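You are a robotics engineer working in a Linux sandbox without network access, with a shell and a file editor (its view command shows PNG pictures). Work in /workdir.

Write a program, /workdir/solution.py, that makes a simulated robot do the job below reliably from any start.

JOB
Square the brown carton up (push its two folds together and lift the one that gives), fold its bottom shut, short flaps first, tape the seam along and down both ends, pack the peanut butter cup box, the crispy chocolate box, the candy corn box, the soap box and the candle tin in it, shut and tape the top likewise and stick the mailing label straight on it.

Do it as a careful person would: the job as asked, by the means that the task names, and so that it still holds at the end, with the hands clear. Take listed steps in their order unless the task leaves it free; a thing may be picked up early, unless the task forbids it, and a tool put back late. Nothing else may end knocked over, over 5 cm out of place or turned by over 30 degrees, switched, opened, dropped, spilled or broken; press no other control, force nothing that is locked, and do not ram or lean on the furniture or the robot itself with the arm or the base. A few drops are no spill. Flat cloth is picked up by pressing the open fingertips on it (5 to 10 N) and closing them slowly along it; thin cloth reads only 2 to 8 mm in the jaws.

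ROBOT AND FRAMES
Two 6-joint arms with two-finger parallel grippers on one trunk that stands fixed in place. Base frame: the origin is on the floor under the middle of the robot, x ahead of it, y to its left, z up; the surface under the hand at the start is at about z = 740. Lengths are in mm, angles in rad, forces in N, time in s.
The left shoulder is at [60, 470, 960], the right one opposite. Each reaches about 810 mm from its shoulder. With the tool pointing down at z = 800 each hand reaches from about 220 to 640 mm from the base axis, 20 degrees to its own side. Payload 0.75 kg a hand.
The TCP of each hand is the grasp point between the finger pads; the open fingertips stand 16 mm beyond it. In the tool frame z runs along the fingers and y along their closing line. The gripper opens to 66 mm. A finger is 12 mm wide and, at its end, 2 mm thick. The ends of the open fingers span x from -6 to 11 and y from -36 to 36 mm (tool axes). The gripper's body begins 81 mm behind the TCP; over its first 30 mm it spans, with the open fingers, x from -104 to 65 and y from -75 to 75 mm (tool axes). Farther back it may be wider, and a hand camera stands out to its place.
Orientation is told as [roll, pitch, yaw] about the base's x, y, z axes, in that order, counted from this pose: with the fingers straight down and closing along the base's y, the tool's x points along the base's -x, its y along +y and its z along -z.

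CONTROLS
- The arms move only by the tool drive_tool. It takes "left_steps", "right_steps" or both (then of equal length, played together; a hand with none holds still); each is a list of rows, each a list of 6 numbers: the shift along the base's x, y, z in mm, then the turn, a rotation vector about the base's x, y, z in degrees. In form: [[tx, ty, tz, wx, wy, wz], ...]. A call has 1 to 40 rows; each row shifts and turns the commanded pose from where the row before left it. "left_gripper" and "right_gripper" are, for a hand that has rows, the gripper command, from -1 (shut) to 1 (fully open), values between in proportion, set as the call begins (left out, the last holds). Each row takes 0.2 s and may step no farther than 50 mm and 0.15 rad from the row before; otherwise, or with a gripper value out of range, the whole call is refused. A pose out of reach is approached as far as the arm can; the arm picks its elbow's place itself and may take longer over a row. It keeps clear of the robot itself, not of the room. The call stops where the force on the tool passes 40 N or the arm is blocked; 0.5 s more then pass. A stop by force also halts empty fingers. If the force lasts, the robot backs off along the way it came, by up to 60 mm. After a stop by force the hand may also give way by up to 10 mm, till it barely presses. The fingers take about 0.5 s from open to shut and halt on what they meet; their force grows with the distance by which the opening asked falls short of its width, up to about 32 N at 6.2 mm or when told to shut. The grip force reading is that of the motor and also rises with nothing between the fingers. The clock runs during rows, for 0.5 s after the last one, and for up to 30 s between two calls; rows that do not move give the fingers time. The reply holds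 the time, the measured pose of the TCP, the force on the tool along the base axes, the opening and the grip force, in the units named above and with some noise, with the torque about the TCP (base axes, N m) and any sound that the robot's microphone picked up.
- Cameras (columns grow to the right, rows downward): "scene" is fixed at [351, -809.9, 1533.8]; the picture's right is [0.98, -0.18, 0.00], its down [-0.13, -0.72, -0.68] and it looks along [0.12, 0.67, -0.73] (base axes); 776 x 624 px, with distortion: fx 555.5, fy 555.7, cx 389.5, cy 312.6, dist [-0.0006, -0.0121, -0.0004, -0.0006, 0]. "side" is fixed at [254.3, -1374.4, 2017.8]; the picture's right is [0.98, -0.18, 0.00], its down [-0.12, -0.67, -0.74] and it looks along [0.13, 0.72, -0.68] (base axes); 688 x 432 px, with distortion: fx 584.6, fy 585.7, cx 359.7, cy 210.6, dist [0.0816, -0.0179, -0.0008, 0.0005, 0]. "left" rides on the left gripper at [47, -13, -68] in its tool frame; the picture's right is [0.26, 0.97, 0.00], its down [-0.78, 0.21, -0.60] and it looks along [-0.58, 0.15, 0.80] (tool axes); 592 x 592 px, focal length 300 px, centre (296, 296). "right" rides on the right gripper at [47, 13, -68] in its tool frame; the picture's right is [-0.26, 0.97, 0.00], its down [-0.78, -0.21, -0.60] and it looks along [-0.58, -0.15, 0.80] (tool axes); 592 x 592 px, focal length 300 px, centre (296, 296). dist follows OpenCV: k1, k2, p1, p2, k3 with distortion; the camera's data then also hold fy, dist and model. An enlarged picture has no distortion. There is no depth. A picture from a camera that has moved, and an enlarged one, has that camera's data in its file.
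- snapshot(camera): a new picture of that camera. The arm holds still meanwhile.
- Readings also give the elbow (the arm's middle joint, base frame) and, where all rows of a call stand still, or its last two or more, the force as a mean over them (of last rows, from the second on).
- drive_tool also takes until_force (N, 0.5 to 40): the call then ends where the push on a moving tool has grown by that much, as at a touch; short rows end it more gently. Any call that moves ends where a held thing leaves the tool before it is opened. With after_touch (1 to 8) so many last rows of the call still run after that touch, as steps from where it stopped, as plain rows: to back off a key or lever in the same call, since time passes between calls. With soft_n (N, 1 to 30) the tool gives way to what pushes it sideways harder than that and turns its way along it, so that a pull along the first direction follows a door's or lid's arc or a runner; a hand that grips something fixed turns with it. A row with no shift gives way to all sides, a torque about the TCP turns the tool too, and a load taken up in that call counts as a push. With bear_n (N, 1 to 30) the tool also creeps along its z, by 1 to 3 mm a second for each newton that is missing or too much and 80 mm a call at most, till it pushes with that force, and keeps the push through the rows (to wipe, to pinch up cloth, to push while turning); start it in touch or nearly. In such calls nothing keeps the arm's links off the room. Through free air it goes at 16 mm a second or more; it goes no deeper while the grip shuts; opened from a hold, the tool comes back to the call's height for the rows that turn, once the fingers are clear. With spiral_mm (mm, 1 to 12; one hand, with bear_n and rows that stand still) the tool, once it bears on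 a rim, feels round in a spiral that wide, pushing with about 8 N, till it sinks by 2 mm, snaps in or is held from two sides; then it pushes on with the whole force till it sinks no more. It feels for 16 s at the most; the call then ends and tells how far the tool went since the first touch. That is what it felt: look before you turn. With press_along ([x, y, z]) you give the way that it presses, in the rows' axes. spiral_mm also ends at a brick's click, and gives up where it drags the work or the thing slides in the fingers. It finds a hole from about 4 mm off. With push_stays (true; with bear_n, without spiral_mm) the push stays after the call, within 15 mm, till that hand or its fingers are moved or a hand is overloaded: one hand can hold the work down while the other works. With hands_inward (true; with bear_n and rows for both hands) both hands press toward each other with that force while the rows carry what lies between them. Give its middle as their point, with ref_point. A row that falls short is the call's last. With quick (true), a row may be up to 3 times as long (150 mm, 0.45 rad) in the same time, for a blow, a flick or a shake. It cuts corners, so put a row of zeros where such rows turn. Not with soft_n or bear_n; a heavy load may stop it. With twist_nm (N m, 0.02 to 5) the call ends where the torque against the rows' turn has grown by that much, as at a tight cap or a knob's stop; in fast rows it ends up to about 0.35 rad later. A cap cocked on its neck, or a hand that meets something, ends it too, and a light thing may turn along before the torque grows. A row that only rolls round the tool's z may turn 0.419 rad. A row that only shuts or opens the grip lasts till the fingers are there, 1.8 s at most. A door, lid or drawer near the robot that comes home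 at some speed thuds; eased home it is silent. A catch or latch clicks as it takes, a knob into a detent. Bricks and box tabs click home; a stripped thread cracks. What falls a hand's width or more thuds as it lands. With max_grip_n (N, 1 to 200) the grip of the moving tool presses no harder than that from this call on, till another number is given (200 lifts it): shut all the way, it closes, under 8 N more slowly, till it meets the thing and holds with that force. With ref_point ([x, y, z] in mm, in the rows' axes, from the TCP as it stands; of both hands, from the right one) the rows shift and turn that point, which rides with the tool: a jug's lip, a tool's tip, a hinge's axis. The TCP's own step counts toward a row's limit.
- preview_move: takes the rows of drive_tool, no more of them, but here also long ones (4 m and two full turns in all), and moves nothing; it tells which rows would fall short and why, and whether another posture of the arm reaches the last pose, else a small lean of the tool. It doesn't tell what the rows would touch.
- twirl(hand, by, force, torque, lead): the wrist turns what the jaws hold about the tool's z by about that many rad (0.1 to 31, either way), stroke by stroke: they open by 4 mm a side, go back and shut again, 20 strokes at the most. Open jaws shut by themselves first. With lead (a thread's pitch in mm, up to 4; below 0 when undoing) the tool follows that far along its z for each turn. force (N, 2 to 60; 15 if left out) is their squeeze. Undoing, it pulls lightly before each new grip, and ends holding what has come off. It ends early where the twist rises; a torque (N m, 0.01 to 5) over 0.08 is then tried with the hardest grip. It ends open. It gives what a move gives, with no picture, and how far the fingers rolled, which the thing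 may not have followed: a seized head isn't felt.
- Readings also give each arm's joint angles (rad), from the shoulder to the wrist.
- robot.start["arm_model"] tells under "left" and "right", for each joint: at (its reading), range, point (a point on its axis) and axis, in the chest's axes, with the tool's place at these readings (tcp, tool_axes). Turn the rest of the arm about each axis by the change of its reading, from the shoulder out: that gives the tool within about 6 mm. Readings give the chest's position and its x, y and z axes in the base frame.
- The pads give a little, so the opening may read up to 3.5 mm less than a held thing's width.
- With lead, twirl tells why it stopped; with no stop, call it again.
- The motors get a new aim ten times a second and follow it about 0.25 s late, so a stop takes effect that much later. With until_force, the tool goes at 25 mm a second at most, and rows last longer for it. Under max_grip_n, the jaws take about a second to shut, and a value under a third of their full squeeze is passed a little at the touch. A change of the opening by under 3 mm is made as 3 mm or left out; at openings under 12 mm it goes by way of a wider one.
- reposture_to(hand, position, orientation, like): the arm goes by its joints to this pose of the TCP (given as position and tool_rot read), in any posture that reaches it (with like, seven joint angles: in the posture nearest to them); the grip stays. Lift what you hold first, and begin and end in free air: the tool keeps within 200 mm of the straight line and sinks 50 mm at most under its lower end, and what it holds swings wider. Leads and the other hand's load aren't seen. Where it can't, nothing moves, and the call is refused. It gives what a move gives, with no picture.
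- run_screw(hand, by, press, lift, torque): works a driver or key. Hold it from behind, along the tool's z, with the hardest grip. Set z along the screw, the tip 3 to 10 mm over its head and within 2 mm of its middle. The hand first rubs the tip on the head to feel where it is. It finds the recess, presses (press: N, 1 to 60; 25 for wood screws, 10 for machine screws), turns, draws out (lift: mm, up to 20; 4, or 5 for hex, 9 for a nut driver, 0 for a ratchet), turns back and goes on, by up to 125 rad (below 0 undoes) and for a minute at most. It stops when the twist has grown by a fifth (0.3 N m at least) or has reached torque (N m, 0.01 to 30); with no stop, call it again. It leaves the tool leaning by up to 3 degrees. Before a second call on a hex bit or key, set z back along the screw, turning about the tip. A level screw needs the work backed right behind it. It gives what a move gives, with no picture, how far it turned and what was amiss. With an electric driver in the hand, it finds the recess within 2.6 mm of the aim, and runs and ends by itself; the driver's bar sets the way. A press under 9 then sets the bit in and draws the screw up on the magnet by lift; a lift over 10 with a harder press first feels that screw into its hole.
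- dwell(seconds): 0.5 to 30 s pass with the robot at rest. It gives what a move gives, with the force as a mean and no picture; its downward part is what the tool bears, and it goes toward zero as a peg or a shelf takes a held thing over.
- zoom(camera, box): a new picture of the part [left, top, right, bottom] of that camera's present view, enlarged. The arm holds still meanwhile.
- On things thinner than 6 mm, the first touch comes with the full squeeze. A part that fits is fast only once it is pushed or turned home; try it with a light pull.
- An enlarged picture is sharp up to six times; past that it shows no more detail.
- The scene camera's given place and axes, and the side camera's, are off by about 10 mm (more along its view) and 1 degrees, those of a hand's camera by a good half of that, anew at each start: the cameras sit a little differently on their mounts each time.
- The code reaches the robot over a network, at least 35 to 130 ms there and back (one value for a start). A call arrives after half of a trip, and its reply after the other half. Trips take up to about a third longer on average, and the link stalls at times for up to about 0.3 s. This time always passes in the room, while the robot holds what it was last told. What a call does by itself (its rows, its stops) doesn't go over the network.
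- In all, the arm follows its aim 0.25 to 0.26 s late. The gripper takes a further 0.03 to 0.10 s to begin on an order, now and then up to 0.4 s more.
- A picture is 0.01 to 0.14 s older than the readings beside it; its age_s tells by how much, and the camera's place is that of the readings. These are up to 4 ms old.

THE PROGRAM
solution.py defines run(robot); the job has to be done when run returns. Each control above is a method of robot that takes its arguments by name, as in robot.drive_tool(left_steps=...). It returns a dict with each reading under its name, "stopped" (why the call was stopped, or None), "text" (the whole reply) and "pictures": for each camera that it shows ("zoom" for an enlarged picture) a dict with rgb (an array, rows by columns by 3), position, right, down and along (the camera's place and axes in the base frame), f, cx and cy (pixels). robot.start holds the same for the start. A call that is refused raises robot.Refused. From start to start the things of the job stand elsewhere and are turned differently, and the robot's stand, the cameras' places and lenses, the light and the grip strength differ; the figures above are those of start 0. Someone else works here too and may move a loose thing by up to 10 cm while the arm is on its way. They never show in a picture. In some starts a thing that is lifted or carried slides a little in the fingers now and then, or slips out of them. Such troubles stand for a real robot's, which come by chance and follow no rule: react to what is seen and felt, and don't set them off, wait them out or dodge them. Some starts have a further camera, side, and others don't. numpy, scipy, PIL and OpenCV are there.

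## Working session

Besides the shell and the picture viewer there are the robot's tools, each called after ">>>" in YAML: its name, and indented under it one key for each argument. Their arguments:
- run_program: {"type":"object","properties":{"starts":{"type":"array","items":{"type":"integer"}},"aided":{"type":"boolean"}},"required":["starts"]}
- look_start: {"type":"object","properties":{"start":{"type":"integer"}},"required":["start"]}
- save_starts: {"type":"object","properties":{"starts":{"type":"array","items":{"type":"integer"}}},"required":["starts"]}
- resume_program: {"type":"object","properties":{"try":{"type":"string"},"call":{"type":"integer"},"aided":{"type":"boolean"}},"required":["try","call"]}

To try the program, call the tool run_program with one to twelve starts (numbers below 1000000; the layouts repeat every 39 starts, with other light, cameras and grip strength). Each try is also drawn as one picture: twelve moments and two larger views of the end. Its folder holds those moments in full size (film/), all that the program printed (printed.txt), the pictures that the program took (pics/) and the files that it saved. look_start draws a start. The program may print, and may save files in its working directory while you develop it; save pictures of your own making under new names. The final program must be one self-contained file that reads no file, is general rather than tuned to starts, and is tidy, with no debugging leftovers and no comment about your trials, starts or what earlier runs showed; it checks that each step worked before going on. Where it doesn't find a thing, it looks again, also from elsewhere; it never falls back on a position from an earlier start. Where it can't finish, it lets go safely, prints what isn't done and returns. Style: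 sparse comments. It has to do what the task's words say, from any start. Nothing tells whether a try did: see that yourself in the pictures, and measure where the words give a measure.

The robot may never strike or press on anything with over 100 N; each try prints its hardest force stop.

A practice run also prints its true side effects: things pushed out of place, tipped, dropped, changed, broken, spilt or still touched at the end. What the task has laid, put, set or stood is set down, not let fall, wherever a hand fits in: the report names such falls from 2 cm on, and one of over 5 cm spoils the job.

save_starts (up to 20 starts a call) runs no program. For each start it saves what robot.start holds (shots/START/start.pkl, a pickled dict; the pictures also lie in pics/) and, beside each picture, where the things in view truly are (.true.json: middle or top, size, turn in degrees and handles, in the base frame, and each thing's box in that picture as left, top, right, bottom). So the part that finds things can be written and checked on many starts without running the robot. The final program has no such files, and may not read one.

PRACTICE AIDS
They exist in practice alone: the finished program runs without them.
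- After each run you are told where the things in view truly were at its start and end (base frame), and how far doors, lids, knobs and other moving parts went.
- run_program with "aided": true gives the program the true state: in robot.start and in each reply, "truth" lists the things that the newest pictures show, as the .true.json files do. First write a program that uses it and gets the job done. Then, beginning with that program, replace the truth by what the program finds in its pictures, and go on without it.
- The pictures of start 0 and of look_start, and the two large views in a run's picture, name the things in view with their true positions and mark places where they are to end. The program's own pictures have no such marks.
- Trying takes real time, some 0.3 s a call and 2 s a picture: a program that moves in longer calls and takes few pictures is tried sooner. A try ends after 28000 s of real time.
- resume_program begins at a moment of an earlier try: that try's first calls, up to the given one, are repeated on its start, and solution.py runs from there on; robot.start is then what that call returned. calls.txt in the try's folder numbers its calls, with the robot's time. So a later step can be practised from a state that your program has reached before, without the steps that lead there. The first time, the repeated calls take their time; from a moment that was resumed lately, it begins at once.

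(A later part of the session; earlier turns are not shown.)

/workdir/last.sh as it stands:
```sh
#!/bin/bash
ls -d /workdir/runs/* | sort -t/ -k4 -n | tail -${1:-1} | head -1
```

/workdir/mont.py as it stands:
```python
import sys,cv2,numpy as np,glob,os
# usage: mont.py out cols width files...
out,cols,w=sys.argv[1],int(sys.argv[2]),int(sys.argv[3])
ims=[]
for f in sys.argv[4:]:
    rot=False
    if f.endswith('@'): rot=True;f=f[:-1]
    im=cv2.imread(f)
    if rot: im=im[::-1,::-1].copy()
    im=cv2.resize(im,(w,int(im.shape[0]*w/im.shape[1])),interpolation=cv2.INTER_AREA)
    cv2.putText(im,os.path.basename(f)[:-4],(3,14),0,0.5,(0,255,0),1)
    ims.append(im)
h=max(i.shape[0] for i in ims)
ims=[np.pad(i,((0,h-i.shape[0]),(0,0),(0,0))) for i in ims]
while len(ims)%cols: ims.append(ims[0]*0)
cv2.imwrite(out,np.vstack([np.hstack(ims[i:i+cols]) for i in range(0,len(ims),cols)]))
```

```bash
cd /workdir; cat dev/bot.py; echo ------; cat dev/kin.py; echo -----; cat dev/ex.py; echo ----; cat sh.sh; ls dev runs
```

```text
import sys, time, pickle, os, hashlib
import numpy as np, cv2
from scipy.optimize import least_squares
from kin import *
np.set_printoptions(precision=1, suppress=True, linewidth=220)
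HANDS = ('left', 'right')
SIDE = {'left': 1, 'right': -1}
LOG = open('log.txt', 'a')
def log(*a): print(*a, file=LOG, flush=True)
MOUNT_R = {h: Rot.from_matrix([[0.2561*s, -0.7757, -0.5768], [0.9666, 0.2055*s, 0.1528*s], [0, -0.5967, 0.8025]]).as_matrix() for h, s in SIDE.items()}
MOUNT_T = {h: vec(47.55, -12.6*s, -67.77) for h, s in SIDE.items()}

FRICTION = vec(3, 11.5, 7, 4, 6, 5) / 1000
BLIND = np.zeros((0, 3))
STIFFNESS = vec(43, 265, 227, 10.4, 37.1, 10.4) * 1000
def push(pose): return pose[2] if len(pose) > 2 else np.zeros(3)
def give(h, q, F, at):
    p, R, P, A = chain(h, q)
    return np.cross(A, p + R @ at - P) @ F / STIFFNESS

class View:
    def __init__(s, pic):
        s.rgb = pic['rgb']; s.C = np.array(pic['position'], float)
        s.R = Rot.from_matrix(np.column_stack([pic['right'], pic['down'], pic['along']])).as_matrix()
        s.f = vec(pic['f'], pic.get('fy', pic['f'])); s.c = vec(pic['cx'], pic['cy']) - 0.5
    def project(s, P):
        c = (np.asarray(P) - s.C) @ s.R
        return c[..., :2] / np.maximum(c[..., 2:], 1e-3) * s.f + s.c
    def local(s, uv):
        d = (np.asarray(uv, float) - s.c) / s.f
        d = np.concatenate([d, np.ones(d.shape[:-1] + (1,))], -1)
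        return d / np.linalg.norm(d, axis=-1, keepdims=True)
    def on_plane(s, uv, z):
        d = s.local(uv) @ s.R.T
        return s.C + d * ((z - s.C[2]) / d[..., 2:])

def hand_camera(h, q, cal):
    p, R = fk(h, q + cal[:6])
    return p + R @ (MOUNT_T[h] + cal[6:9]), R @ rotv(cal[9:]) @ MOUNT_R[h]


TIP = vec(4, 0, 16)
def tip(p, R, F=np.zeros(3), at=TIP): return (np.asarray(p, float) - R @ at, R, np.asarray(F, float))

class Bot:
    watch = ['C']
    def __init__(s, robot, run=None, call=0):
        s.robot = robot; s.r = robot.start; s.n = 0
        s.cal = {h: np.zeros(12) for h in HANDS}
        s.raw = {h: s.raw_pose(h) for h in HANDS}
        s.cmd = dict(s.raw); s.mem = {}
        if run:
            s.n, s.cal, s.raw, s.cmd, s.mem = pickle.load(open(f'/workdir/runs/{run}/st/{call}', 'rb'))
            s.status('resumed')
        os.makedirs('st', exist_ok=True)
    def save(s):
        for h in HANDS: s.mem['q' + h] = s.q(h)
        if 'time' in s.r: pickle.dump((s.n, s.cal, s.raw, s.cmd, s.mem), open(f'st/{s.n}', 'wb'))
    def raw_pose(s, h): return np.array(s.r[h + '_position']), from_rpy(s.r[h + '_tool_rot'])
    def q(s, h): return np.delete(np.array(s.r[h + '_joint angles']), 2)
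    def pose(s, h): return fk(h, s.q(h) + s.cal[h][:6])
    def force(s, h): return np.array(s.r[h + '_force'])
    def resync(s, h):
        s.raw[h] = s.raw_pose(h); s.cmd[h] = s.pose(h); s.mem.pop('lead' + h, None)
    def error(s, h):
        p, R = s.pose(h); at = s.mem.get('point' + h, TIP)
        return s.cmd[h][0] + s.cmd[h][1] @ at - p - R @ at, logr(s.cmd[h][1] @ R.T)
    def settle(s, *hands, tol=2.0, track=np.eye(3)):
        for i in range(4):
            bad = [h for h in hands if np.linalg.norm(np.reshape(track, (-1, 3)) @ s.error(h)[0]) > tol or (i == 0 and np.linalg.norm(s.error(h)[1]) > 0.02)]
            if not bad: break
            s.send({h: [s.cmd[h]] for h in bad}, track=track)
    def send(s, paths, track=np.eye(3), **kw):
        args = {}; ends = {}; expect = {}
        for h, path in paths.items():
            rows = []; p0, Ra = s.raw[h]; q = ik(h, *s.cmd[h][:2], s.q(h)); at = s.mem.get('point' + h, TIP)
            now = s.q(h) + s.cal[h][:6]; lead = s.mem.get('lead' + h, np.zeros(6))
            for pose in path:
                p, R = pose[:2]
                q = ik(h, p, R, q)
                if margin(q) < 0: raise RuntimeError(f'{h} cannot reach {p} {R[:,2]} {q}')
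                moves = np.abs(q - now) > 0.002
                lead = np.where(moves, FRICTION * np.sign(q - now), lead); now = np.where(moves, q, now)
                extra = give(h, q, push(pose), at)
                if s.mem.get('load' + h): extra += give(h, q, s.mem['load' + h][0] * Z, s.mem['load' + h][1])
                p, R = fk(h, q + extra + lead - s.cal[h][:6])
                row = np.r_[(p - p0).round(1), np.degrees(logr(R @ Ra.T)).round(2)]
                row /= max(1, np.linalg.norm(row[:3]) / 49.5, np.linalg.norm(row[3:]) / 8.5)
                rows.append(row.tolist()); p0, Ra = p0 + row[:3], rotv(np.radians(row[3:])) @ Ra
            args[h + '_steps'] = rows; ends[h] = (p0, Ra); s.mem['lead' + h] = lead
        s.r = s.robot.drive_tool(**args, **kw); s.n += 1
        for h, path in paths.items():
            s.cmd[h] = path[-1]; s.raw[h] = ends[h]
            A = np.reshape(track[h] if isinstance(track, dict) else track, (-1, 3)); dp, dr = s.error(h)
            turn = rotv(-0.6 * dr * (len(A) == 3)); arm = ends[h][1] @ s.mem.get('point' + h, TIP)
            s.raw[h] = (ends[h][0] - 0.7 * A.T @ (A @ dp) + arm - turn @ arm, turn @ ends[h][1])
        if s.r['stopped']:
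            log('STOP', s.n, s.r['stopped'])
            for h in paths: s.resync(h)
        for h in paths:
            if np.linalg.norm(s.error(h)[0]) > 25 or np.linalg.norm(s.error(h)[1]) > 0.2: log('FAR', s.n, h, s.error(h)[0], [l for l in s.r['text'].split('\n') if not l.startswith(('left','right','time','chest'))][:3])
        for k in s.r:
            if 'sound' in k or 'hear' in k or 'micro' in k: log('SOUND', s.n, k, s.r[k])
        s.save()
        if s.r['stopped'] and 'until_force' not in kw: raise RuntimeError('stopped')
        return s.r
    def follow(s, speed=28, turn=0.1, **tg):
        kw = {k: tg.pop(k) for k in list(tg) if k not in HANDS}
        paths = {h: [] for h in tg}; last = {h: s.cmd[h] for h in tg}
        for i in range(len(next(iter(tg.values())))):
            n = 1
            for h in tg:
                p, R = tg[h][i][:2]
                n = max(n, np.linalg.norm(push(tg[h][i]) - push(last[h])) / 1.5)
                n = max(n, np.linalg.norm(p - last[h][0]) / speed, np.linalg.norm(logr(R @ last[h][1].T)) / turn)
            n = int(np.ceil(n - 1e-6))
            for h in tg:
                p, R = tg[h][i][:2]; p0, Ra = last[h][:2]; w = logr(R @ Ra.T); F0, F = push(last[h]), push(tg[h][i])
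                paths[h] += [(p0 + (p - p0) * t, rotv(w * t) @ Ra, F0 + (F - F0) * t) for t in np.arange(1, n + 1) / n]; last[h] = (p, R, F)
        for i in range(0, len(paths[h]), 40):
            s.send({h: v[i:i + 40] for h, v in paths.items()}, **kw)
            if s.r['stopped']: break
        return s.r['stopped']
    def swing(s, **tg):
        kw = {k: tg.pop(k) for k in list(tg) if k not in HANDS}
        q0 = {h: ik(h, *s.cmd[h][:2], s.q(h)) for h in tg}
        q1 = {h: ik(h, *tg[h][:2], kw.pop('like', None)) for h in tg}
        n = int(max(np.abs(q1[h] - q0[h]).max() for h in tg) / 0.08) + 1
        return s.follow(**{h: [fk(h, q0[h] + (q1[h] - q0[h]) * t) for t in np.arange(1, n + 1) / n] for h in tg}, **{'speed': 40, 'turn': 0.13, **kw})
    def tip(s, h):
        p, R = s.pose(h); return p + R @ TIP
    def go(s, **tg): return s.follow(**{k: [v] if k in HANDS else v for k, v in tg.items()})
    def shift(s, h, d, **kw): return s.go(**{h: (s.cmd[h][0] + d, s.cmd[h][1])}, **kw)
    def grip(s, h, v, n=1, **kw): s.send({h: [s.cmd[h]] * n}, track=BLIND, **{h + '_gripper': v}, **kw)
    def grips(s, v, n=2, **kw): s.send({h: [s.cmd[h]] * n for h in HANDS}, track=BLIND, left_gripper=v, right_gripper=v, **kw)
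    def wait(s, t): s.r = s.robot.dwell(seconds=t); s.n += 1; s.save()
    def look(s, h):
        r = s.robot.snapshot(camera=h); s.n += 1
        s.truth = r.get('truth')
        v = View(r['pictures'][h]); R = v.R @ MOUNT_R[h].T
        v.hand, v.q = h, ik(h, v.C - R @ MOUNT_T[h], R, s.q(h))
        v.C, v.R = hand_camera(h, v.q, s.cal[h])
        return v
    def status(s, tag=''):
        t = f'[{s.n}] {tag} t={s.r["time"]}'
        for h in HANDS:
            p, R = s.pose(h)
            t += f' | {h[0]} {p + R @ TIP} e{-s.error(h)[0]} r{np.degrees(np.linalg.norm(s.error(h)[1])):.1f} F{s.force(h)} o{s.r[h + "_opening"]}'
        log(t)
    def peek(s, tag='', cam='scene', at=(430, 0, 830), r=330, show=True):
        v = View(s.mem['cams'][cam]); c = v.project(vec(*at)); k = r * v.f[0] / np.linalg.norm(vec(*at) - v.C)
        H, W = s.mem['cams'][cam]['shape'][:2]
        box = [int(max(0, c[0] - k)), int(max(0, c[1] - k * .8)), int(min(W, c[0] + k)), int(min(H, c[1] + k * .8))]
        r = s.robot.zoom(camera=cam, box=box); s.n += 1
        s.mem['k'] = s.mem.get('k', 0) + 1
        cv2.imwrite(f'p{s.n:03d}_{tag}.png', r['pictures']['zoom']['rgb'][:, :, ::-1])
        s.truth = r.get('truth')
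        if show and s.truth: s.show()
    def show(s):
        o = []
        for t in s.truth:
            n = t['name'].replace('brown carton', 'C').replace(' flap', '').replace('bottom', 'B').replace('top', 'T')
            if 'now' in t: o.append(f"{n[2:]}={t['now']:.0f}")
            elif n in s.watch: o.append(f"{n} {t['centre']} y{t['yaw']} t{t['tilt']}")
        log('     ', ', '.join(sorted(o)))
    def tr(s, cam='scene'):
        r = s.robot.snapshot(camera=cam); s.n += 1; s.truth = r.get('truth'); s.show()
    def thing(s, name): return next((t for t in s.truth if t['name'] == name), None)

def calibrate(b):
    b.mem['cams'] = {c: {**{k: v for k, v in p.items() if k != 'rgb'}, 'rgb': None, 'shape': p['rgb'].shape} for c, p in b.robot.start['pictures'].items()}
    views = []
    stations = [((400, 330, 1010), (0, 0, 0)), ((420, 400, 960), (-28, 12, -35)), ((430, 190, 970), (-25, -18, -10)),
                ((350, 260, 1050), (18, -10, -55)), ((470, 250, 950), (10, 15, 25)), ((400, 150, 1030), (-35, -5, -60))]
    for p, w in stations:
        b.go(**{h: (vec(*p) * (1, SIDE[h], 1), Rz(np.radians(w[2] * SIDE[h])) @ rotv(np.radians((w[0] * SIDE[h], w[1], 0))) @ R0) for h in HANDS}, speed=32, turn=0.12)
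        views += [b.look(h) for h in HANDS]
    pickle.dump(views, open('calviews.pkl', 'wb'))
    b.cal = solve_calibration(views)
    for h in HANDS: b.cmd[h] = fk(h, ik(h, *b.raw[h], b.q(h)) + b.cal[h][:6])
    for v in views: v.C, v.R = hand_camera(v.hand, v.q, b.cal[v.hand])
    return views

def solve_calibration(views):
    sift = cv2.SIFT_create(1200, contrastThreshold=0.02); feats = []
    for v in views:
        bright = np.median([u.rgb.max(2) for u in views if u.hand == v.hand], axis=0)
        mask = cv2.erode((bright > 0.5 * np.percentile(bright, 75)).astype(np.uint8), np.ones((11, 11)))
        k, d = sift.detectAndCompute(cv2.cvtColor(v.rgb, cv2.COLOR_RGB2GRAY), mask)
        feats.append((v.local([x.pt for x in k]), d))
    rows = []
    for i, (ra, da) in enumerate(feats):
        for j, (rb, db) in enumerate(feats[:i]):
            good = [m for m, n in cv2.BFMatcher().knnMatch(da, db, k=2) if m.distance < 0.7 * n.distance]
            rows += [np.r_[i, j, ra[m.queryIdx], rb[m.trainIdx]] for m in good]
    rows = np.array(rows)
    spread = np.tile(np.r_[np.radians([1.5, 0.5, 0.5, 3, 1.5, 1.5]), 3, 3, 3, np.radians([0.4] * 3)], 2)
    def unpack(x): return dict(zip(HANDS, (x * spread).reshape(2, 12)))
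    def misfit(x):
        cal = unpack(x); cams = [hand_camera(v.hand, v.q, cal[v.hand]) for v in views]
        C, R = np.array([c[0] for c in cams]), np.array([c[1] for c in cams])
        i, j = rows[:, 0].astype(int), rows[:, 1].astype(int)
        a, c = np.einsum('nij,nj->ni', R[i], rows[:, 2:5]), np.einsum('nij,nj->ni', R[j], rows[:, 5:])
        na, nc = np.cross(C[j] - C[i], a), np.cross(C[j] - C[i], c)
        return 300 * (na * c).sum(1) / np.sqrt((na ** 2 + nc ** 2).sum(1))
    x = np.zeros(24)
    for scale in (12, 6, 3, 1.5, 0.7, 0.4, 0.4):
        w = 1 / (1 + (misfit(x) / scale) ** 2) / scale / 2
        x = least_squares(lambda x: np.r_[misfit(x) * w, x], x, max_nfev=6).x
    e = np.abs(misfit(x)); log('calib', len(e), (e < 1).sum(), np.median(e[e < 1]).round(2))
    for h, c in unpack(x).items(): log(h, np.degrees(c[:6]).round(2), c[6:9], np.degrees(c[9:]).round(2))
    return unpack(x)
def joints(s, **tg):
    kw = {k: tg.pop(k) for k in list(tg) if k not in HANDS}
    last = {h: ik(h, *s.cmd[h][:2], s.q(h)) for h in tg}; P = {h: [] for h in tg}
    for i in range(len(next(iter(tg.values())))):
        n = int(max(np.abs(tg[h][i] - last[h]).max() for h in tg) / 0.08) + 1
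        for h in tg:
            P[h] += [fk(h, last[h] + (tg[h][i] - last[h]) * t) for t in np.arange(1, n + 1) / n]; last[h] = tg[h][i]
    return s.follow(**P, **{'speed': 40, 'turn': 0.13, **kw})
Bot.joints = joints

def repose(s, h, pose, near=None):
    q = ik(h, *pose[:2], near); p, R = fk(h, q - s.cal[h][:6])
    s.r = s.robot.reposture_to(hand=h, position=p.round(1).tolist(), orientation=to_rpy(R).round(4).tolist(), like=np.insert(q - s.cal[h][:6], 2, 0).round(3).tolist()); s.n += 1
    s.cmd[h] = pose[:2]; s.raw[h] = (p.round(1), from_rpy(to_rpy(R).round(4))); s.mem.pop('lead' + h, None); s.save()
Bot.repose = repose
------
import numpy as np
from scipy.spatial.transform import Rotation as Rot

R0 = np.diag([-1.0, 1.0, -1.0])
X, Y, Z = np.eye(3)
SHOULDER = {'left': np.array([60.0, 470.0, 960.0]), 'right': np.array([60.0, -470.0, 960.0])}
LO = np.array([-3.054, -1.815, 0.035, -3.054, -1.833, -3.054])
HI = np.array([3.054, 1.222, 3.107, 3.054, 2.199, 3.054])

def vec(*a): return np.array(a, float)
def unit(v): return np.asarray(v, float) / np.linalg.norm(v)
def rot(axis, deg): return Rot.from_rotvec(unit(axis) * np.radians(deg)).as_matrix()
def rotv(v): return Rot.from_rotvec(v).as_matrix()
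def logr(R): return Rot.from_matrix(R).as_rotvec()
def from_rpy(rpy): return Rot.from_euler('xyz', rpy).as_matrix() @ R0
def to_rpy(R): return Rot.from_matrix(R @ R0.T).as_euler('xyz')
def aim(z, y=None, x=None):
    z = unit(z)
    if y is not None:
        y = unit(np.asarray(y, float) - z * np.dot(y, z)); x = np.cross(y, z)
    else:
        x = unit(np.asarray(x, float) - z * np.dot(x, z)); y = np.cross(z, x)
    return np.column_stack([x, y, z])
def Rz(a): c, s = np.cos(a), np.sin(a); return np.array([[c, -s, 0], [s, c, 0], [0, 0, 1.]])
def Ry(a): c, s = np.cos(a), np.sin(a); return np.array([[c, 0, s], [0, 1., 0], [-s, 0, c]])
def Rx(a): c, s = np.cos(a), np.sin(a); return np.array([[1., 0, 0], [0, c, -s], [0, s, c]])
SIGN = {'right': np.array([1, 1, 1, 1, 1, 1.]), 'left': np.array([-1, 1, 1, -1, 1, -1.])}
def chain(hand, q):
    q = np.asarray(q, float) * SIGN[hand]
    s = SHOULDER[hand]
    A = Rz(q[0]); B = A @ Ry(q[1]); e = s + B @ vec(60, 0, 300)
    C = B @ Ry(q[2]); w = e + C @ vec(0, 0, 300)
    D = C @ Rz(q[3]); E = D @ Ry(q[4]); F = E @ Rz(q[5])
    axes = np.array([Z, A[:, 1], A[:, 1], C[:, 2], D[:, 1], E[:, 2]]) * SIGN[hand][:, None]
    return w + 200 * F[:, 2], F, np.array([s, s, e, w, w, w]), axes
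def fk(hand, q): return chain(hand, q)[:2]
def ik(hand, p, R, near=None):
    w = np.asarray(p) - 200 * R[:, 2] - SHOULDER[hand]
    q1 = np.arctan2(w[1], w[0]); r = np.hypot(w[0], w[1]); d = np.hypot(r, w[2])
    L1, L2, off = np.hypot(60, 300), 300., np.arctan2(60, 300)
    if d > L1 + L2 - 0.5 or d < 60: return None
    a = np.arccos((L1**2 + d*d - L2**2) / (2*L1*d)); b = np.arccos((L2**2 + d*d - L1**2) / (2*L2*d))
    t = np.arctan2(r, w[2]); q2 = t - a - off; q3 = t + b - q2
    M = (Rz(q1) @ Ry(q2 + q3)).T @ R
    out = []
    for sg in (1, -1):
        q5 = sg * np.arccos(np.clip(M[2, 2], -1, 1))
        q = vec(q1, q2, q3, np.arctan2(sg*M[1, 2], sg*M[0, 2]), q5, np.arctan2(sg*M[2, 1], -sg*M[2, 0])) * SIGN[hand]
        out.append(q)
    if near is None: return out[0]
    for q in out:
        for j in (3, 5): q[j] += 2*np.pi*np.round((near[j]-q[j])/2/np.pi)
    return min(out, key=lambda q: np.abs(q - near).sum())
def margin(q): return -1 if q is None else float(min((q - LO).min(), (HI - q).min()))
-----
from bot import *
def gunpose(b,p,t,phi):
    Gv=np.column_stack([-Z,-t,np.cross(-Z,-t)]); G=rot(Gv[:,2],phi)@Gv
    o,Rt=b.mem['gun']; R=G@Rt.T
    return p-R@o,R
def roller(b):
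    p,R=b.pose('right'); return p+R@b.mem['gun'][0]
def regun(b):
    """in-hand pose from truth, gun near vertical"""
    g=b.thing('black tape gun'); p,R=b.pose('right'); G=R@b.mem['gun'][1]
    best=min(np.arange(-30,30,.25),key=lambda d:abs(np.degrees(np.arccos((G@rot(Y,d))[2,2]))-g['tilt']))
    G=G@rot(Y,best); ro=vec(*g['centre'])-G@vec(-141,50,0)
    log('regun',best,ro-roller(b)); b.mem['gun']=(R.T@(ro-p),R.T@G)
def hp(b,h,tag=''):
    v=b.look(h); cv2.imwrite(f'p{b.n:03d}_{h[0]}{tag}.png',v.rgb[:,:,::-1]); pickle.dump(v,open(f'view{b.n}.pkl','wb')); return v
----
#!/bin/bash
# show last run: log + montage of peeks
D=$(/workdir/last.sh); echo $D; cut -c1-${W:-260} $D/log.txt | tail -${N:-60}; grep -v "^truly" $D/printed.txt | tail -8 | cut -c1-300
python3 -c "import cv2,numpy;cv2.imwrite(\"/workdir/v/a.png\",numpy.zeros((8,8,3)))" 2>/dev/null; F=$(ls $D/p[0-9]*.png 2>/dev/null); [ -n "$F" ] && python3 /workdir/mont.py /workdir/v/a.png ${1:-4} ${2:-400} $F
dev:
__pycache__
bot.py
ex.py
fitarm.py
kin.py
lay.py
mock.py
off.py
sfm.py
steps.py

runs:
003_start0
004_start0
005_start24
006_start24
007_start16
007_start24
008_start16
009_start16
010_start16
011_start16
012_start16
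013_start16
014_start16
015_start16
016_start16
017_start16
018_start16
019_start16
020_start16
021_start16
022_start16
023_start16
024_start16
025_start16
026_start16
027_start16
028_start16
029_start16
030_start16
031_start16
032_start16
033_start16
034_start16
035_start16
036_start16
037_start16
038_start16
039_start16
040_start16
041_start16
042_start16
043_start16
044_start16
045_start16
046_start16
```

>>> resume_program:
  try: "045_start16"
  call: 414
  aided: true

```text
start 16: the program ran to its end; ended at 822 s after 25 calls; force stops 0; side effects: none; picture: runs/047_start16/film.png
truly, at the start (base frame, mm): brown carton middle [439.0, 75.0, 742.0], turned -90.0 degrees; peanut butter cup box middle [611.0, 437.0, 760.0], turned -6.0 degrees; brown carton inside top [394.0, 75.0, 828.0], turned -90.0 degrees; crispy chocolate box middle [601.0, 345.0, 759.0], turned -4.0 degrees; candy corn box middle [477.0, 452.0, 761.0], turned -9.0 degrees; soap box middle [472.0, 359.0, 761.0], turned -6.0 degrees; candle tin middle [384.0, 408.0, 764.0], turned -96.0 degrees; mailing label middle [464.0, -469.0, 821.0], turned -90.0 degrees; brown carton back bottom flap middle [345.0, -95.0, 752.0], turned to 0.0 degrees (shut 90.0, open 0.0); brown carton front bottom flap middle [345.0, 75.0, 742.0], turned to 0.0 degrees (shut 90.0, open 0.0); brown carton left bottom flap middle [349.0, 110.0, 749.0], turned to 0.0 degrees (shut 90.0, open 0.0); brown carton back wall middle [439.0, -95.0, 752.0], turned to 178.0 degrees (shut 90.0, open 0.0); brown carton right bottom flap middle [349.0, -130.0, 745.0], turned to -0.0 degrees (shut 90.0, open 0.0); brown carton left wall middle [439.0, 110.0, 749.0], turned to 2.0 degrees (shut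 90.0, open 0.0); brown carton right wall middle [439.0, -130.0, 745.0], turned to 2.0 degrees (shut 90.0, open 0.0); brown carton back top flap middle [533.0, -95.0, 752.0], turned to 0.0 degrees (shut 90.0, open 0.0)
truly, at the end (base frame, mm): brown carton middle [358.0, -94.0, 792.0], turned 151.0 degrees; crispy chocolate box middle [382.0, 32.0, 760.0], turned -30.0 degrees; candy corn box middle [383.0, 38.0, 788.0], turned -29.0 degrees; candle tin middle [387.0, -45.0, 791.0], turned -94.0 degrees; mailing label middle [464.0, -469.0, 821.0], turned -90.0 degrees; brown carton back top flap middle [421.0, 30.0, 869.0], turned to 52.8 degrees (shut 90.0, open 0.0); brown carton front top flap middle [375.0, -64.0, 869.0], turned to 53.4 degrees (shut 90.0, open 0.0); brown carton back wall middle [438.0, 60.0, 792.0], turned to 92.3 degrees (shut 90.0, open 0.0); brown carton right top flap middle [330.0, 23.0, 840.0], turned to 88.9 degrees (shut 90.0, open 0.0); brown carton left top flap middle [466.0, -57.0, 839.0], turned to 90.3 degrees (shut 90.0, open 0.0); brown carton right wall middle [292.0, 43.0, 792.0], turned to 87.7 degrees (shut 90.0, open 0.0); brown carton back bottom flap middle [417.0, 23.0, 742.0], turned to 90.0 degrees (shut 90.0, open 0.0); brown carton left wall middle [504.0, -77.0, 792.0], turned to 87.7 degrees (shut 90.0, open 0.0); brown carton left bottom flap middle [466.0, -57.0, 750.0], turned to 96.3 degrees (shut 90.0, open 0.0); black tape gun middle [458.0, -330.0, 775.0], turned -1.0 degrees; treat board middle [512.0, 403.0, 743.0], turned -96.0 degrees
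truly, parts that move: brown carton back bottom flap turns from 90 (shut) to 0 (open) degrees: 0 at the start, 0 to 90 on the way, 90 at the end; brown carton front bottom flap turns from 90 (shut) to 0 (open) degrees: 0 at the start, 0 to 0 on the way, 0 at the end; brown carton left bottom flap turns from 90 (shut) to 0 (open) degrees: 0 at the start, 0 to 96.4 on the way, 96.3 at the end; brown carton back wall turns from 90 (shut) to 0 (open) degrees: 178 at the start, 92.3 to 178 on the way, 92.3 at the end; brown carton right bottom flap turns from 90 (shut) to 0 (open) degrees: -0 at the start, -0 to 89.7 on the way, 89.7 at the end; brown carton left wall turns from 90 (shut) to 0 (open) degrees: 2 at the start, 2 to 87.7 on the way, 87.7 at the end; brown carton right wall turns from 90 (shut) to 0 (open) degrees: 2 at the start, 2 to 87.7 on the way, 87.7 at the end; brown carton back top flap turns from 90 (shut) to 0 (open) degrees: 0 at the start, 0 to 90.3 on the way, 52.8 at the end
```

```bash
cd /workdir; W=220 ./sh.sh 4 420
```

```text
/workdir/runs/047_start16
[414] resumed t=769.5 | l [378.4  95.5 946.7] e[-2.8 -0.1  0.6] r2.2 F[ 2.9 -2.3 -1.3] o52.8 | r [ 378.8 -100.3  950.8] e[-0.6 -1.   0.3] r1.8 F[ 0.2  0.8 -1.8] o53.2
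[420] pre t=783.4 | l [341.4  93.  890.9] e[0.6 0.2 1.7] r0.4 F[-0.2  0.2 -2.8] o52.8 | r [ 306.9 -120.8  892. ] e[ 0.4 -1.1 -1. ] r0.3 F[-2.1 -2.   0.6] o66.0
[421] B t=786.0 | l [363.6  82.4 836.3] e[ 0.7  1.5 -0.2] r1.3 F[-0.5  1.7  6.1] o52.8 | r [ 307.6 -120.1  892.1] e[ 1.1 -0.4 -0.9] r0.3 F[-1.4 -2.2  0.8] o66.0
      C [360.0, -91.0, 792.0] y152.0 t90, back B=90, back T=-0, back wall=92, front T=1, left B=96, left T=90, right B=90, right T=101, right wall=88
[423] 45 t=788.4 | l [361.3  78.6 837.1] e[-1.6 -2.3  0.5] r0.5 F[0.5 3.9 0.8] o50.5 | r [339.  -62.4 875.9] e[2.8 2.1 4.5] r1.1 F[-2.7 -5.2  5.9] o66.0
      C [360.0, -91.0, 792.0] y152.0 t90, back B=90, back T=-0, back wall=92, front T=42, left B=96, left T=90, right B=90, right T=100, right wall=88
[425] 90 t=790.4 | l [362.6  79.7 838.5] e[-0.3 -1.2  1.9] r1.0 F[ 0.3 -0.5  0.3] o50.0 | r [343.7 -51.8 834.9] e[2.1 2.7 4.2] r1.1 F[-0.5  0.7  7.4] o66.0
      C [360.0, -91.0, 792.0] y152.0 t90, back B=90, back T=-0, back wall=92, front T=83, left B=96, left T=90, right B=90, right T=98, right wall=88
[427] away t=793.2 | l [316.1 205.7 927.7] e[-0.1 -2.5  6.8] r0.7 F[ 0.4 -3.2 -1.8] o50.0 | r [343.7 -52.  834.3] e[2.1 2.5 3.7] r1.0 F[ 0.1 -0.3  7.6] o66.0
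      C [360.0, -91.0, 792.0] y152.0 t90, back B=90, back T=-0, back wall=92, front T=84, left B=96, left T=90, right B=90, right T=89, right wall=88
[431] 45 t=804.2 | l [414.8  71.7 873.7] e[7.8 4.7 2.3] r2.0 F[-0.1  7.3  6.1] o65.8 | r [340.3 -55.3 828.5] e[-1.3 -0.8 -2.1] r0.4 F[1.5 0.5 6.1] o66.0
      C [358.0, -94.0, 792.0] y151.0 t90, back B=90, back T=36, back wall=92, front T=90, left B=96, left T=90, right B=90, right T=90, right wall=88
[433] 90 t=806.2 | l [401.   58.6 831.8] e[-0.6  1.7  1.2] r1.0 F[ 4.4 -3.3  6.8] o66.0 | r [341.6 -54.8 829.9] e[ 0.  -0.3 -0.8] r0.5 F[-0.1 -0.4  4.5] o66.0
      C [358.0, -94.0, 792.0] y151.0 t90, back B=90, back T=89, back wall=92, front T=90, left B=96, left T=90, right B=90, right T=90, right wall=88
      C [358.0, -94.0, 792.0] y151.0 t90, back B=90, back T=53, back wall=92, front T=53, left T=90, left wall=88, right B=90, right T=89, right wall=88
```

View /workdir/v/a.png

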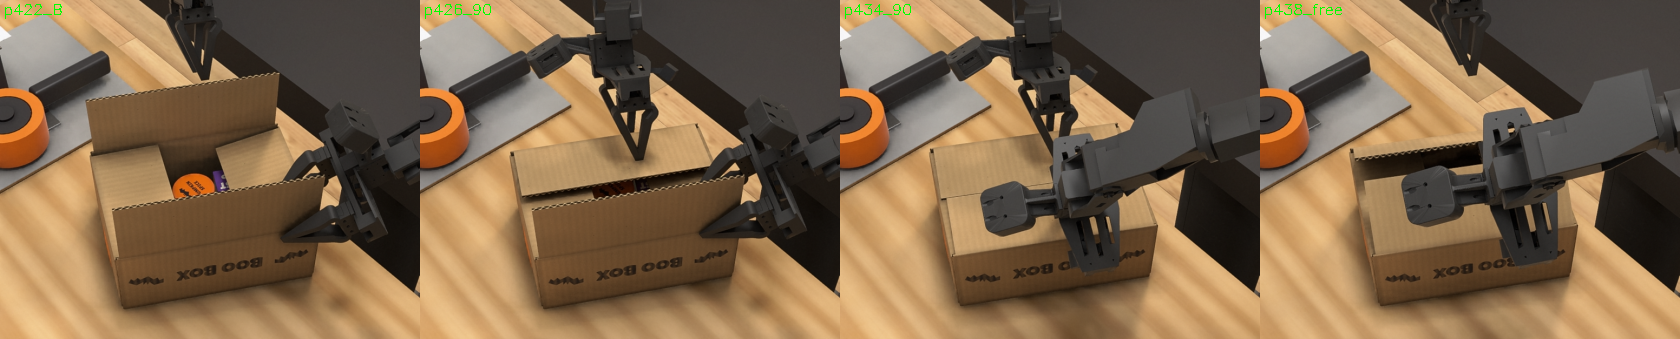

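```bash
cd /workdir; cp runs/047_start16/p434_90.png v/b.png; python3 -c "
import cv2
a=cv2.imread('v/b.png'); b=cv2.imread('shots/16/pics/000_scene.png'); c=cv2.imread('shots/16/pics/000_right.png'); d=cv2.imread('shots/16/pics/000_left.png')
import numpy as np
f=lambda x: cv2.resize(x,(int(x.shape[1]*500/x.shape[0]),500))
cv2.imwrite('v/b.png',np.vstack([np.hstack([f(a),f(b)])[:,:1000],np.hstack([f(c),f(d)])]))
"; ls start0 start0/pics shots/16 shots/16/pics
```

```text
shots/16:
pics
start.pkl

shots/16/pics:
000_left.json
000_left.png
000_left.true.json
000_right.json
000_right.png
000_right.true.json
000_scene.json
000_scene.png
000_scene.true.json
000_side.json
000_side.png
000_side.true.json

start0:
pics

start0/pics:
000_left.json
000_left.png
000_right.json
000_right.png
000_scene.json
000_scene.png
000_side.json
000_side.png
```

View /workdir/v/b.png

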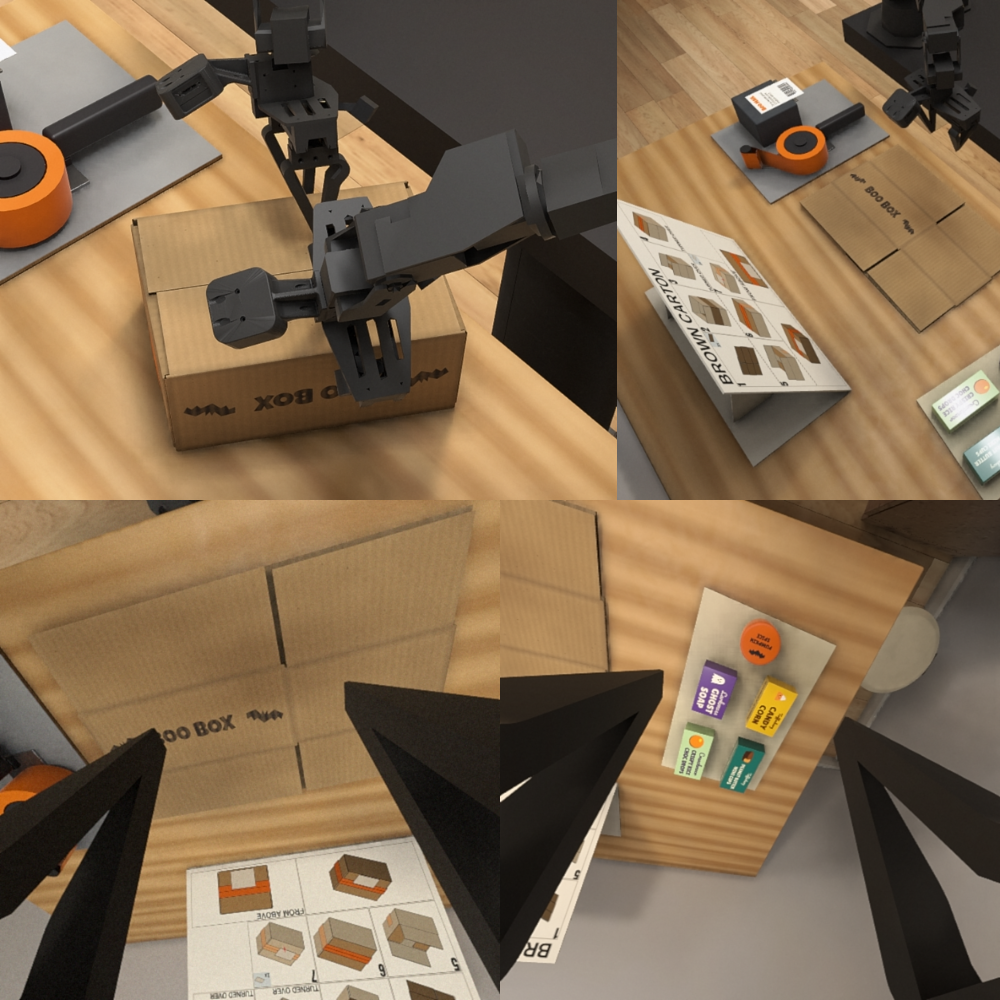

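```bash
cd /workdir; for r in 028 029 032 033 035 036 039 042; do echo "=== $r"; cat runs/${r}_start16/solution.py; done
```

```text
=== 028
import sys; sys.path.insert(0,'/workdir/dev')
from steps import *
def run(robot):
    b=Bot(robot,'027_start16',118)
    c=vec(381,7,876)
    b.go(**long_pinch(c,-2,1000,out=45),left_gripper=0,right_gripper=0); b.status('pre'); b.settle(*HANDS); b.status('pre')
    b.go(**long_pinch(c,-2,1000),speed=10); b.status('in'); b.grips(-1); b.status('shut')
    c1=vec(410,-20,876)
    b.follow(**both([long_pinch(c,-2,1010)]+[long_pinch(c+(c1-c)*f,-2+62*f,1010) for f in np.linspace(0,1,9)[1:]]+[long_pinch(c1,60,999)]),speed=12,track=BLIND); b.status('yawed')
    b.grips(0)
    b.go(**long_pinch(c1,60,997,out=45)); b.status('out'); b.tr()
    n,t=axes(60); A=long_arc(c1,60,927,0,8)
    b.go(**{h:(A[h][0][0]+SIDE[h]*n*25+Z*55,A[h][0][1]) for h in HANDS},left_gripper=1,right_gripper=1); b.status()
    b.go(**{h:(A[h][0][0]+SIDE[h]*n*20,A[h][0][1]) for h in HANDS}); b.status(); b.settle(*HANDS); b.status()
    b.follow(**long_arc(c1,60,927,0,45),track=[n,t]); b.status('45'); b.peek('45',at=(400,0,900),r=250)
    b.follow(**long_arc(c1,60,927,45,90),track=[n,t]); b.status('90'); b.peek('90',at=(400,0,900),r=250)
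    b.follow(**long_arc(c1,60,927,90,90,sink=6),track=[n,t]); b.status('sink'); b.wait(12); b.tr()
    b.follow(**long_arc(c1,60,927,90,30)); b.status('30'); b.peek('30',at=(400,0,900),r=250)
=== 029
import sys; sys.path.insert(0,'/workdir/dev')
from steps import *
def run(robot):
    b=Bot(robot,'028_start16',139); b.watch=['black tape gun','C']
    c=vec(406,-9,0); psi=64; n,t=axes(psi)
    ro=vec(599,-376,775)
    Rg=rot(Y,-31)@R0
    g=ro+vec(-186,33,-3)
    RL=aim(-t*0.5-Z*0.866,y=n)
    b.go(**{h:(b.cmd[h][0]+Z*60+SIDE[h]*n*30,b.cmd[h][1]) for h in HANDS})
    b.swing(right=(g-Rg[:,2]*130,Rg),left=tip(c+60*t+1030*Z,RL)); b.status()
    b.go(right=(g-Rg[:,2]*60,Rg),left=tip(c+60*t+985*Z,RL)); b.settle(*HANDS); b.status()
    b.go(left=tip(c+60*t+929*Z,RL,-5*Z),speed=6,track=[n,t]); b.status('straddle'); b.peek('straddle',at=(400,0,900),r=250)
    b.go(right=(g,Rg),speed=12); b.settle('right'); b.status('down')
    b.grip('right',-1,5); b.status('grip')
    p,R=b.pose('right'); b.mem['gun']=(R.T@(ro-p),R.T); b.mem['loadright']=(4.1,R.T@vec(60,15,0))
    b.shift('right',vec(0,0,120),speed=10); b.status('lift')
    A=c-123.5*t
    b.go(right=gunpose(b,A-70*t+875*Z,t,0),speed=15,turn=0.07); b.settle('right'); b.status('vert'); b.peek('vert',at=(520,-100,950),r=280)
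    regun(b); b.mem['pointright']=b.mem['gun'][0]
    b.go(right=gunpose(b,A-35*t+870*Z,t,0),speed=8); b.settle('right'); b.status('near'); log(roller(b)); b.peek('near',at=(520,-100,950),r=280)
=== 032
import sys; sys.path.insert(0,'/workdir/dev')
from steps import *
def run(robot):
    b=Bot(robot,'029_start16',146); b.watch=['black tape gun','C']
    T=Taper(b,(406,-9),64); G,st,n,t,c=T.G,T.st,T.n,T.t,T.c
    ro=vec(599,-376,775)
    Rg=rot(Y,-38)@R0@Rz(np.pi)
    g=ro+vec(-184,33,-9)
    log(b.q('right').round(2).tolist())
    b.go(right=(vec(400,-343,920),R0))
    b.joints(right=[ik('right',g+Z*110,Rg)]); b.status('flipped'); log(b.q('right').round(2).tolist())
    b.go(right=(g+Z*45,Rg),speed=10); b.settle('right'); b.status('pre'); hp(b,'right')
    b.go(right=(g,Rg),speed=8); b.settle('right'); b.status('down');  log(b.q('right').round(2).tolist())
    b.grip('right',-1,5); b.status('grip'); hp(b,'right'); b.peek('grip',at=(420,-340,820),r=200)
    p,R=b.pose('right'); b.mem['gun']=(R.T@(ro-p),R.T); b.mem['loadright']=(4.1,R.T@vec(60,15,0))
    b.shift('right',vec(0,0,140),speed=10); b.status('lift'); hp(b,'right'); b.peek('lift',at=(450,-340,900),r=200)
    q=ik('right',*G(-200,890,5)[:2])
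    b.joints(right=[q],turn=.07); b.settle('right'); st('vert',r=280); log(b.q('right').round(2).tolist(),q.round(2).tolist()); hp(b,'right')
    regun(b); b.mem['pointright']=b.mem['gun'][0]; log(b.mem['gun'][1].round(3).tolist(),b.mem['gun'][0])
    b.go(right=G(-155,870,2),speed=8); b.settle('right'); st('near',r=200); hp(b,'left')
=== 033
import sys; sys.path.insert(0,'/workdir/dev')
from steps import *
def run(robot):
    b=Bot(robot,'032_start16',169); b.watch=['black tape gun','C']
    T=Taper(b,(406,-9),64); G,st,n,t,c,roll=T.G,T.st,T.n,T.t,T.c,T.roll
    b.mem['way']=(-155,870,2,0,0)
    roll((-136,866,2,2,0),track=[n,Z]); st('press',cam='side')
    roll((-136,925,5,2,0),track=[n,Z]); st('up',cam='side')
    roll((-133,946,10,1,0),(-112,946,14,2,0),(-105,941.5,15,2.5,2),(-80,941.5,18,2.5,4),(-20,941.5,25,2.5,4)); st('top',r=200,cam='side'); hp(b,'left')
    RL=aim(-n*np.sin(.7)-Z*np.cos(.7),y=-t)
    b.go(left=(b.cmd['left'][0]+Z*30+t*30,b.cmd['left'][1]))
    b.go(left=tip(c+68*n+60*t+960*Z,RL)); b.go(left=tip(c+68*n+945*Z,RL)); b.settle('left')
    b.go(left=tip(c+68*n+929*Z,RL,-5*Z),speed=6,track=[n,t]); st('held',r=200)
    roll((100,941.5,45,2.5,4)); st('top2',r=200)
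    roll((123,941.5,45,2.5,2),(137,937,45,1,1)); st('corner',r=200)
    roll((137,915,45,-2,1),(136,866,46,-2,1)); st('down',r=200); b.peek('down',at=roller(b),r=150,cam='side')
=== 035
import sys; sys.path.insert(0,'/workdir/dev')
from steps import *
def run(robot):
    b=Bot(robot,'033_start16',186); b.watch=['black tape gun','C']
    T=Taper(b,(400,-9),64); G,st,n,t,c,roll=T.G,T.st,T.n,T.t,T.c,T.roll
    b.mem['way']=(132,937,45,0,0)
    roll((150,940,43,0,0),track=[n,Z,t]); st('out',r=150,cam='side')
    roll((147,915,45,0,0),track=[n,Z,t]); st('round',r=150,cam='side')
    roll((136,912,45,-1.5,0),track=[n,Z]); st('press',r=150,cam='side')
    roll((136,866,46,-1.5,0),track=[n,Z]); st('down',r=150,cam='side')
    roll((136,866,35,-1.5,0),track=[n,Z]); st('35',r=150,cam='side')
    roll((139,866,25,-1.5,0),track=[n,Z]); st('25',r=150,cam='side')
    roll((170,866,25,0,0),track=[n,Z]); st('off',r=150,cam='side')
    roll((170,970,10,0,0),speed=15,track=[n,Z]); st('away',r=250,cam='side')
    b.go(left=(b.cmd['left'][0]+Z*60+n*50,b.cmd['left'][1])); b.peek('end',at=c+850*Z,r=200); b.peek('end',at=c+850*Z,r=200,cam='side')
=== 036
import sys; sys.path.insert(0,'/workdir/dev')
from steps import *
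def run(robot):
    b=Bot(robot,'035_start16',203); b.watch=['black tape gun','C']
    T=Taper(b,(401,-7),64); G,st,n,t,c,roll=T.G,T.st,T.n,T.t,T.c,T.roll
    b.go(left=(vec(380,260,1020),R0))
    ro=vec(599,-376,775)
    Rg=rot(Y,-41)@R0@Rz(np.pi)
    g=ro+vec(-184,33,-9)
    b.go(right=G(-60,970,10)[:2],speed=20)
    b.joints(right=[ik('right',g+Z*200,Rg)],turn=.07); b.mem.pop('pointright'); b.status('over')
    b.go(right=(g+Z*50,Rg),speed=15); b.settle('right'); b.status('low'); b.tr()
    b.mem['loadright']=None
    b.go(right=(g+Z*1,Rg),speed=5,track=BLIND); b.status('down'); b.peek('down',at=(420,-340,820),r=200)
    b.grip('right',1,3); b.go(right=(g+Z*110,Rg),speed=15); b.tr()
    Rd=aim(vec(0.25,0,-1),x=vec(-1,0,0))
    b.joints(right=[ik('right',vec(420,-330,960),R0)])
    b.swing(right=eye('right',vec(540,-230,980),c-123*t+860*Z),left=eye('left',vec(290,190,980),c+123*t+860*Z)); hp(b,'right'); hp(b,'left')
=== 039
import sys; sys.path.insert(0,'/workdir/dev')
from steps import *
def run(robot):
    b=Bot(robot,'036_start16',218)
    c0=vec(401,-7,858); psi0=64
    for h in HANDS: b.mem.pop('point'+h,None)
    b.go(**{h:(b.cmd[h][0]+Z*110,b.cmd[h][1]) for h in HANDS})
    P=clamp3(c0+Z*130,psi0,0,out=70); log(P['left'][1][:,2],P['right'][1][:,2])
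    for h in HANDS: b.repose(h,P[h]); b.status('re'); log(b.q(h), b.r['text'][:300])
    n,t=axes(psi0)
    b.go(**clamp3(c0,psi0,0,out=25)); b.settle(*HANDS)
    b.go(**clamp3(c0,psi0,0),speed=5,track=[t,Z])
    b.go(**clamp3(c0,psi0,0,force=6),track=[t,Z]); b.status('force'); b.peek('a',at=c0,r=300)
    c1=vec(400,10,935)
    b.go(**clamp3(c1,82,0,force=6),speed=10,turn=.04,track=BLIND); b.status('lift'); b.peek('b',at=c0,r=300)
    b.follow(**both([clamp3(c1,82,a,force=6) for a in np.arange(5,91,5)]),track=BLIND); b.status('90'); b.peek('c',at=c0,r=300)
    b.follow(**both([clamp3(c1,82,a,force=6) for a in np.arange(95,181,5)]),track=BLIND); b.status('180'); b.peek('d',at=c0,r=300)
    c2=vec(400,10,812)
    b.go(**clamp3(c2+Z*20,82,180,force=6),speed=12,turn=.04,track=BLIND); b.status('low')
    b.go(**clamp3(c2-Z*4,82,180,force=6),speed=4,track=BLIND); b.status('down'); b.peek('e',at=c0,r=300)
    b.go(**clamp3(c2,82,180),track=BLIND); b.go(**clamp3(c2+Z*5,82,180,out=25),track=BLIND);b.go(**clamp3(c2+Z*150,82,180,out=50)); b.status('free'); b.peek('f',at=c0,r=300)
=== 042
import sys; sys.path.insert(0,'/workdir/dev')
from steps import *
def run(robot):
    b=Bot(robot,'039_start16',241)
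    c=vec(395,8,0); psi=81
    b.go(**{h:(b.cmd[h][0]+Z*50,b.cmd[h][1]) for h in HANDS})
    P=long_pinch(c,psi,916,out=70)
    for h in HANDS: b.repose(h,P[h])
    b.go(**long_pinch(c,psi,916,out=45),left_gripper=0.3,right_gripper=0.3); b.settle(*HANDS); b.status('pre')
    b.go(**long_pinch(c,psi,916),speed=10); b.status('in'); b.grips(-1); b.status('shut')
    c1=vec(385,25,0)
    b.follow(**both([long_pinch(c,psi,926,splay=9)]+[long_pinch(c+(c1-c)*f,psi*(1-f),926,splay=9) for f in np.linspace(0,1,11)[1:]]+[long_pinch(c1,0,916,splay=9)]),speed=12,track=BLIND); b.status('yawed'); b.wait(4); b.tr()
    b.grips(.6); b.go(**long_pinch(c1,0,916,splay=6,out=50),track=BLIND)
    b.go(right=(vec(330,-280,1000),R0),left=(vec(420,250,1000),b.cmd['left'][1])); b.peek('out',at=(400,0,880),r=250)
    c=vec(385,25,0); psi=0
    if b.truth:
        f,k=b.thing('brown carton'),b.thing('brown carton back wall'); psi=f['yaw']-90-1.15; c=vec(*f['centre'])+frame(psi+2.3*0)@X*86.5
        if k: c=(vec(*f['centre'])+vec(*k['centre']))/2
    log('carton',c,psi); b.mem['carton']=(c,psi); b.wait(.5)
```

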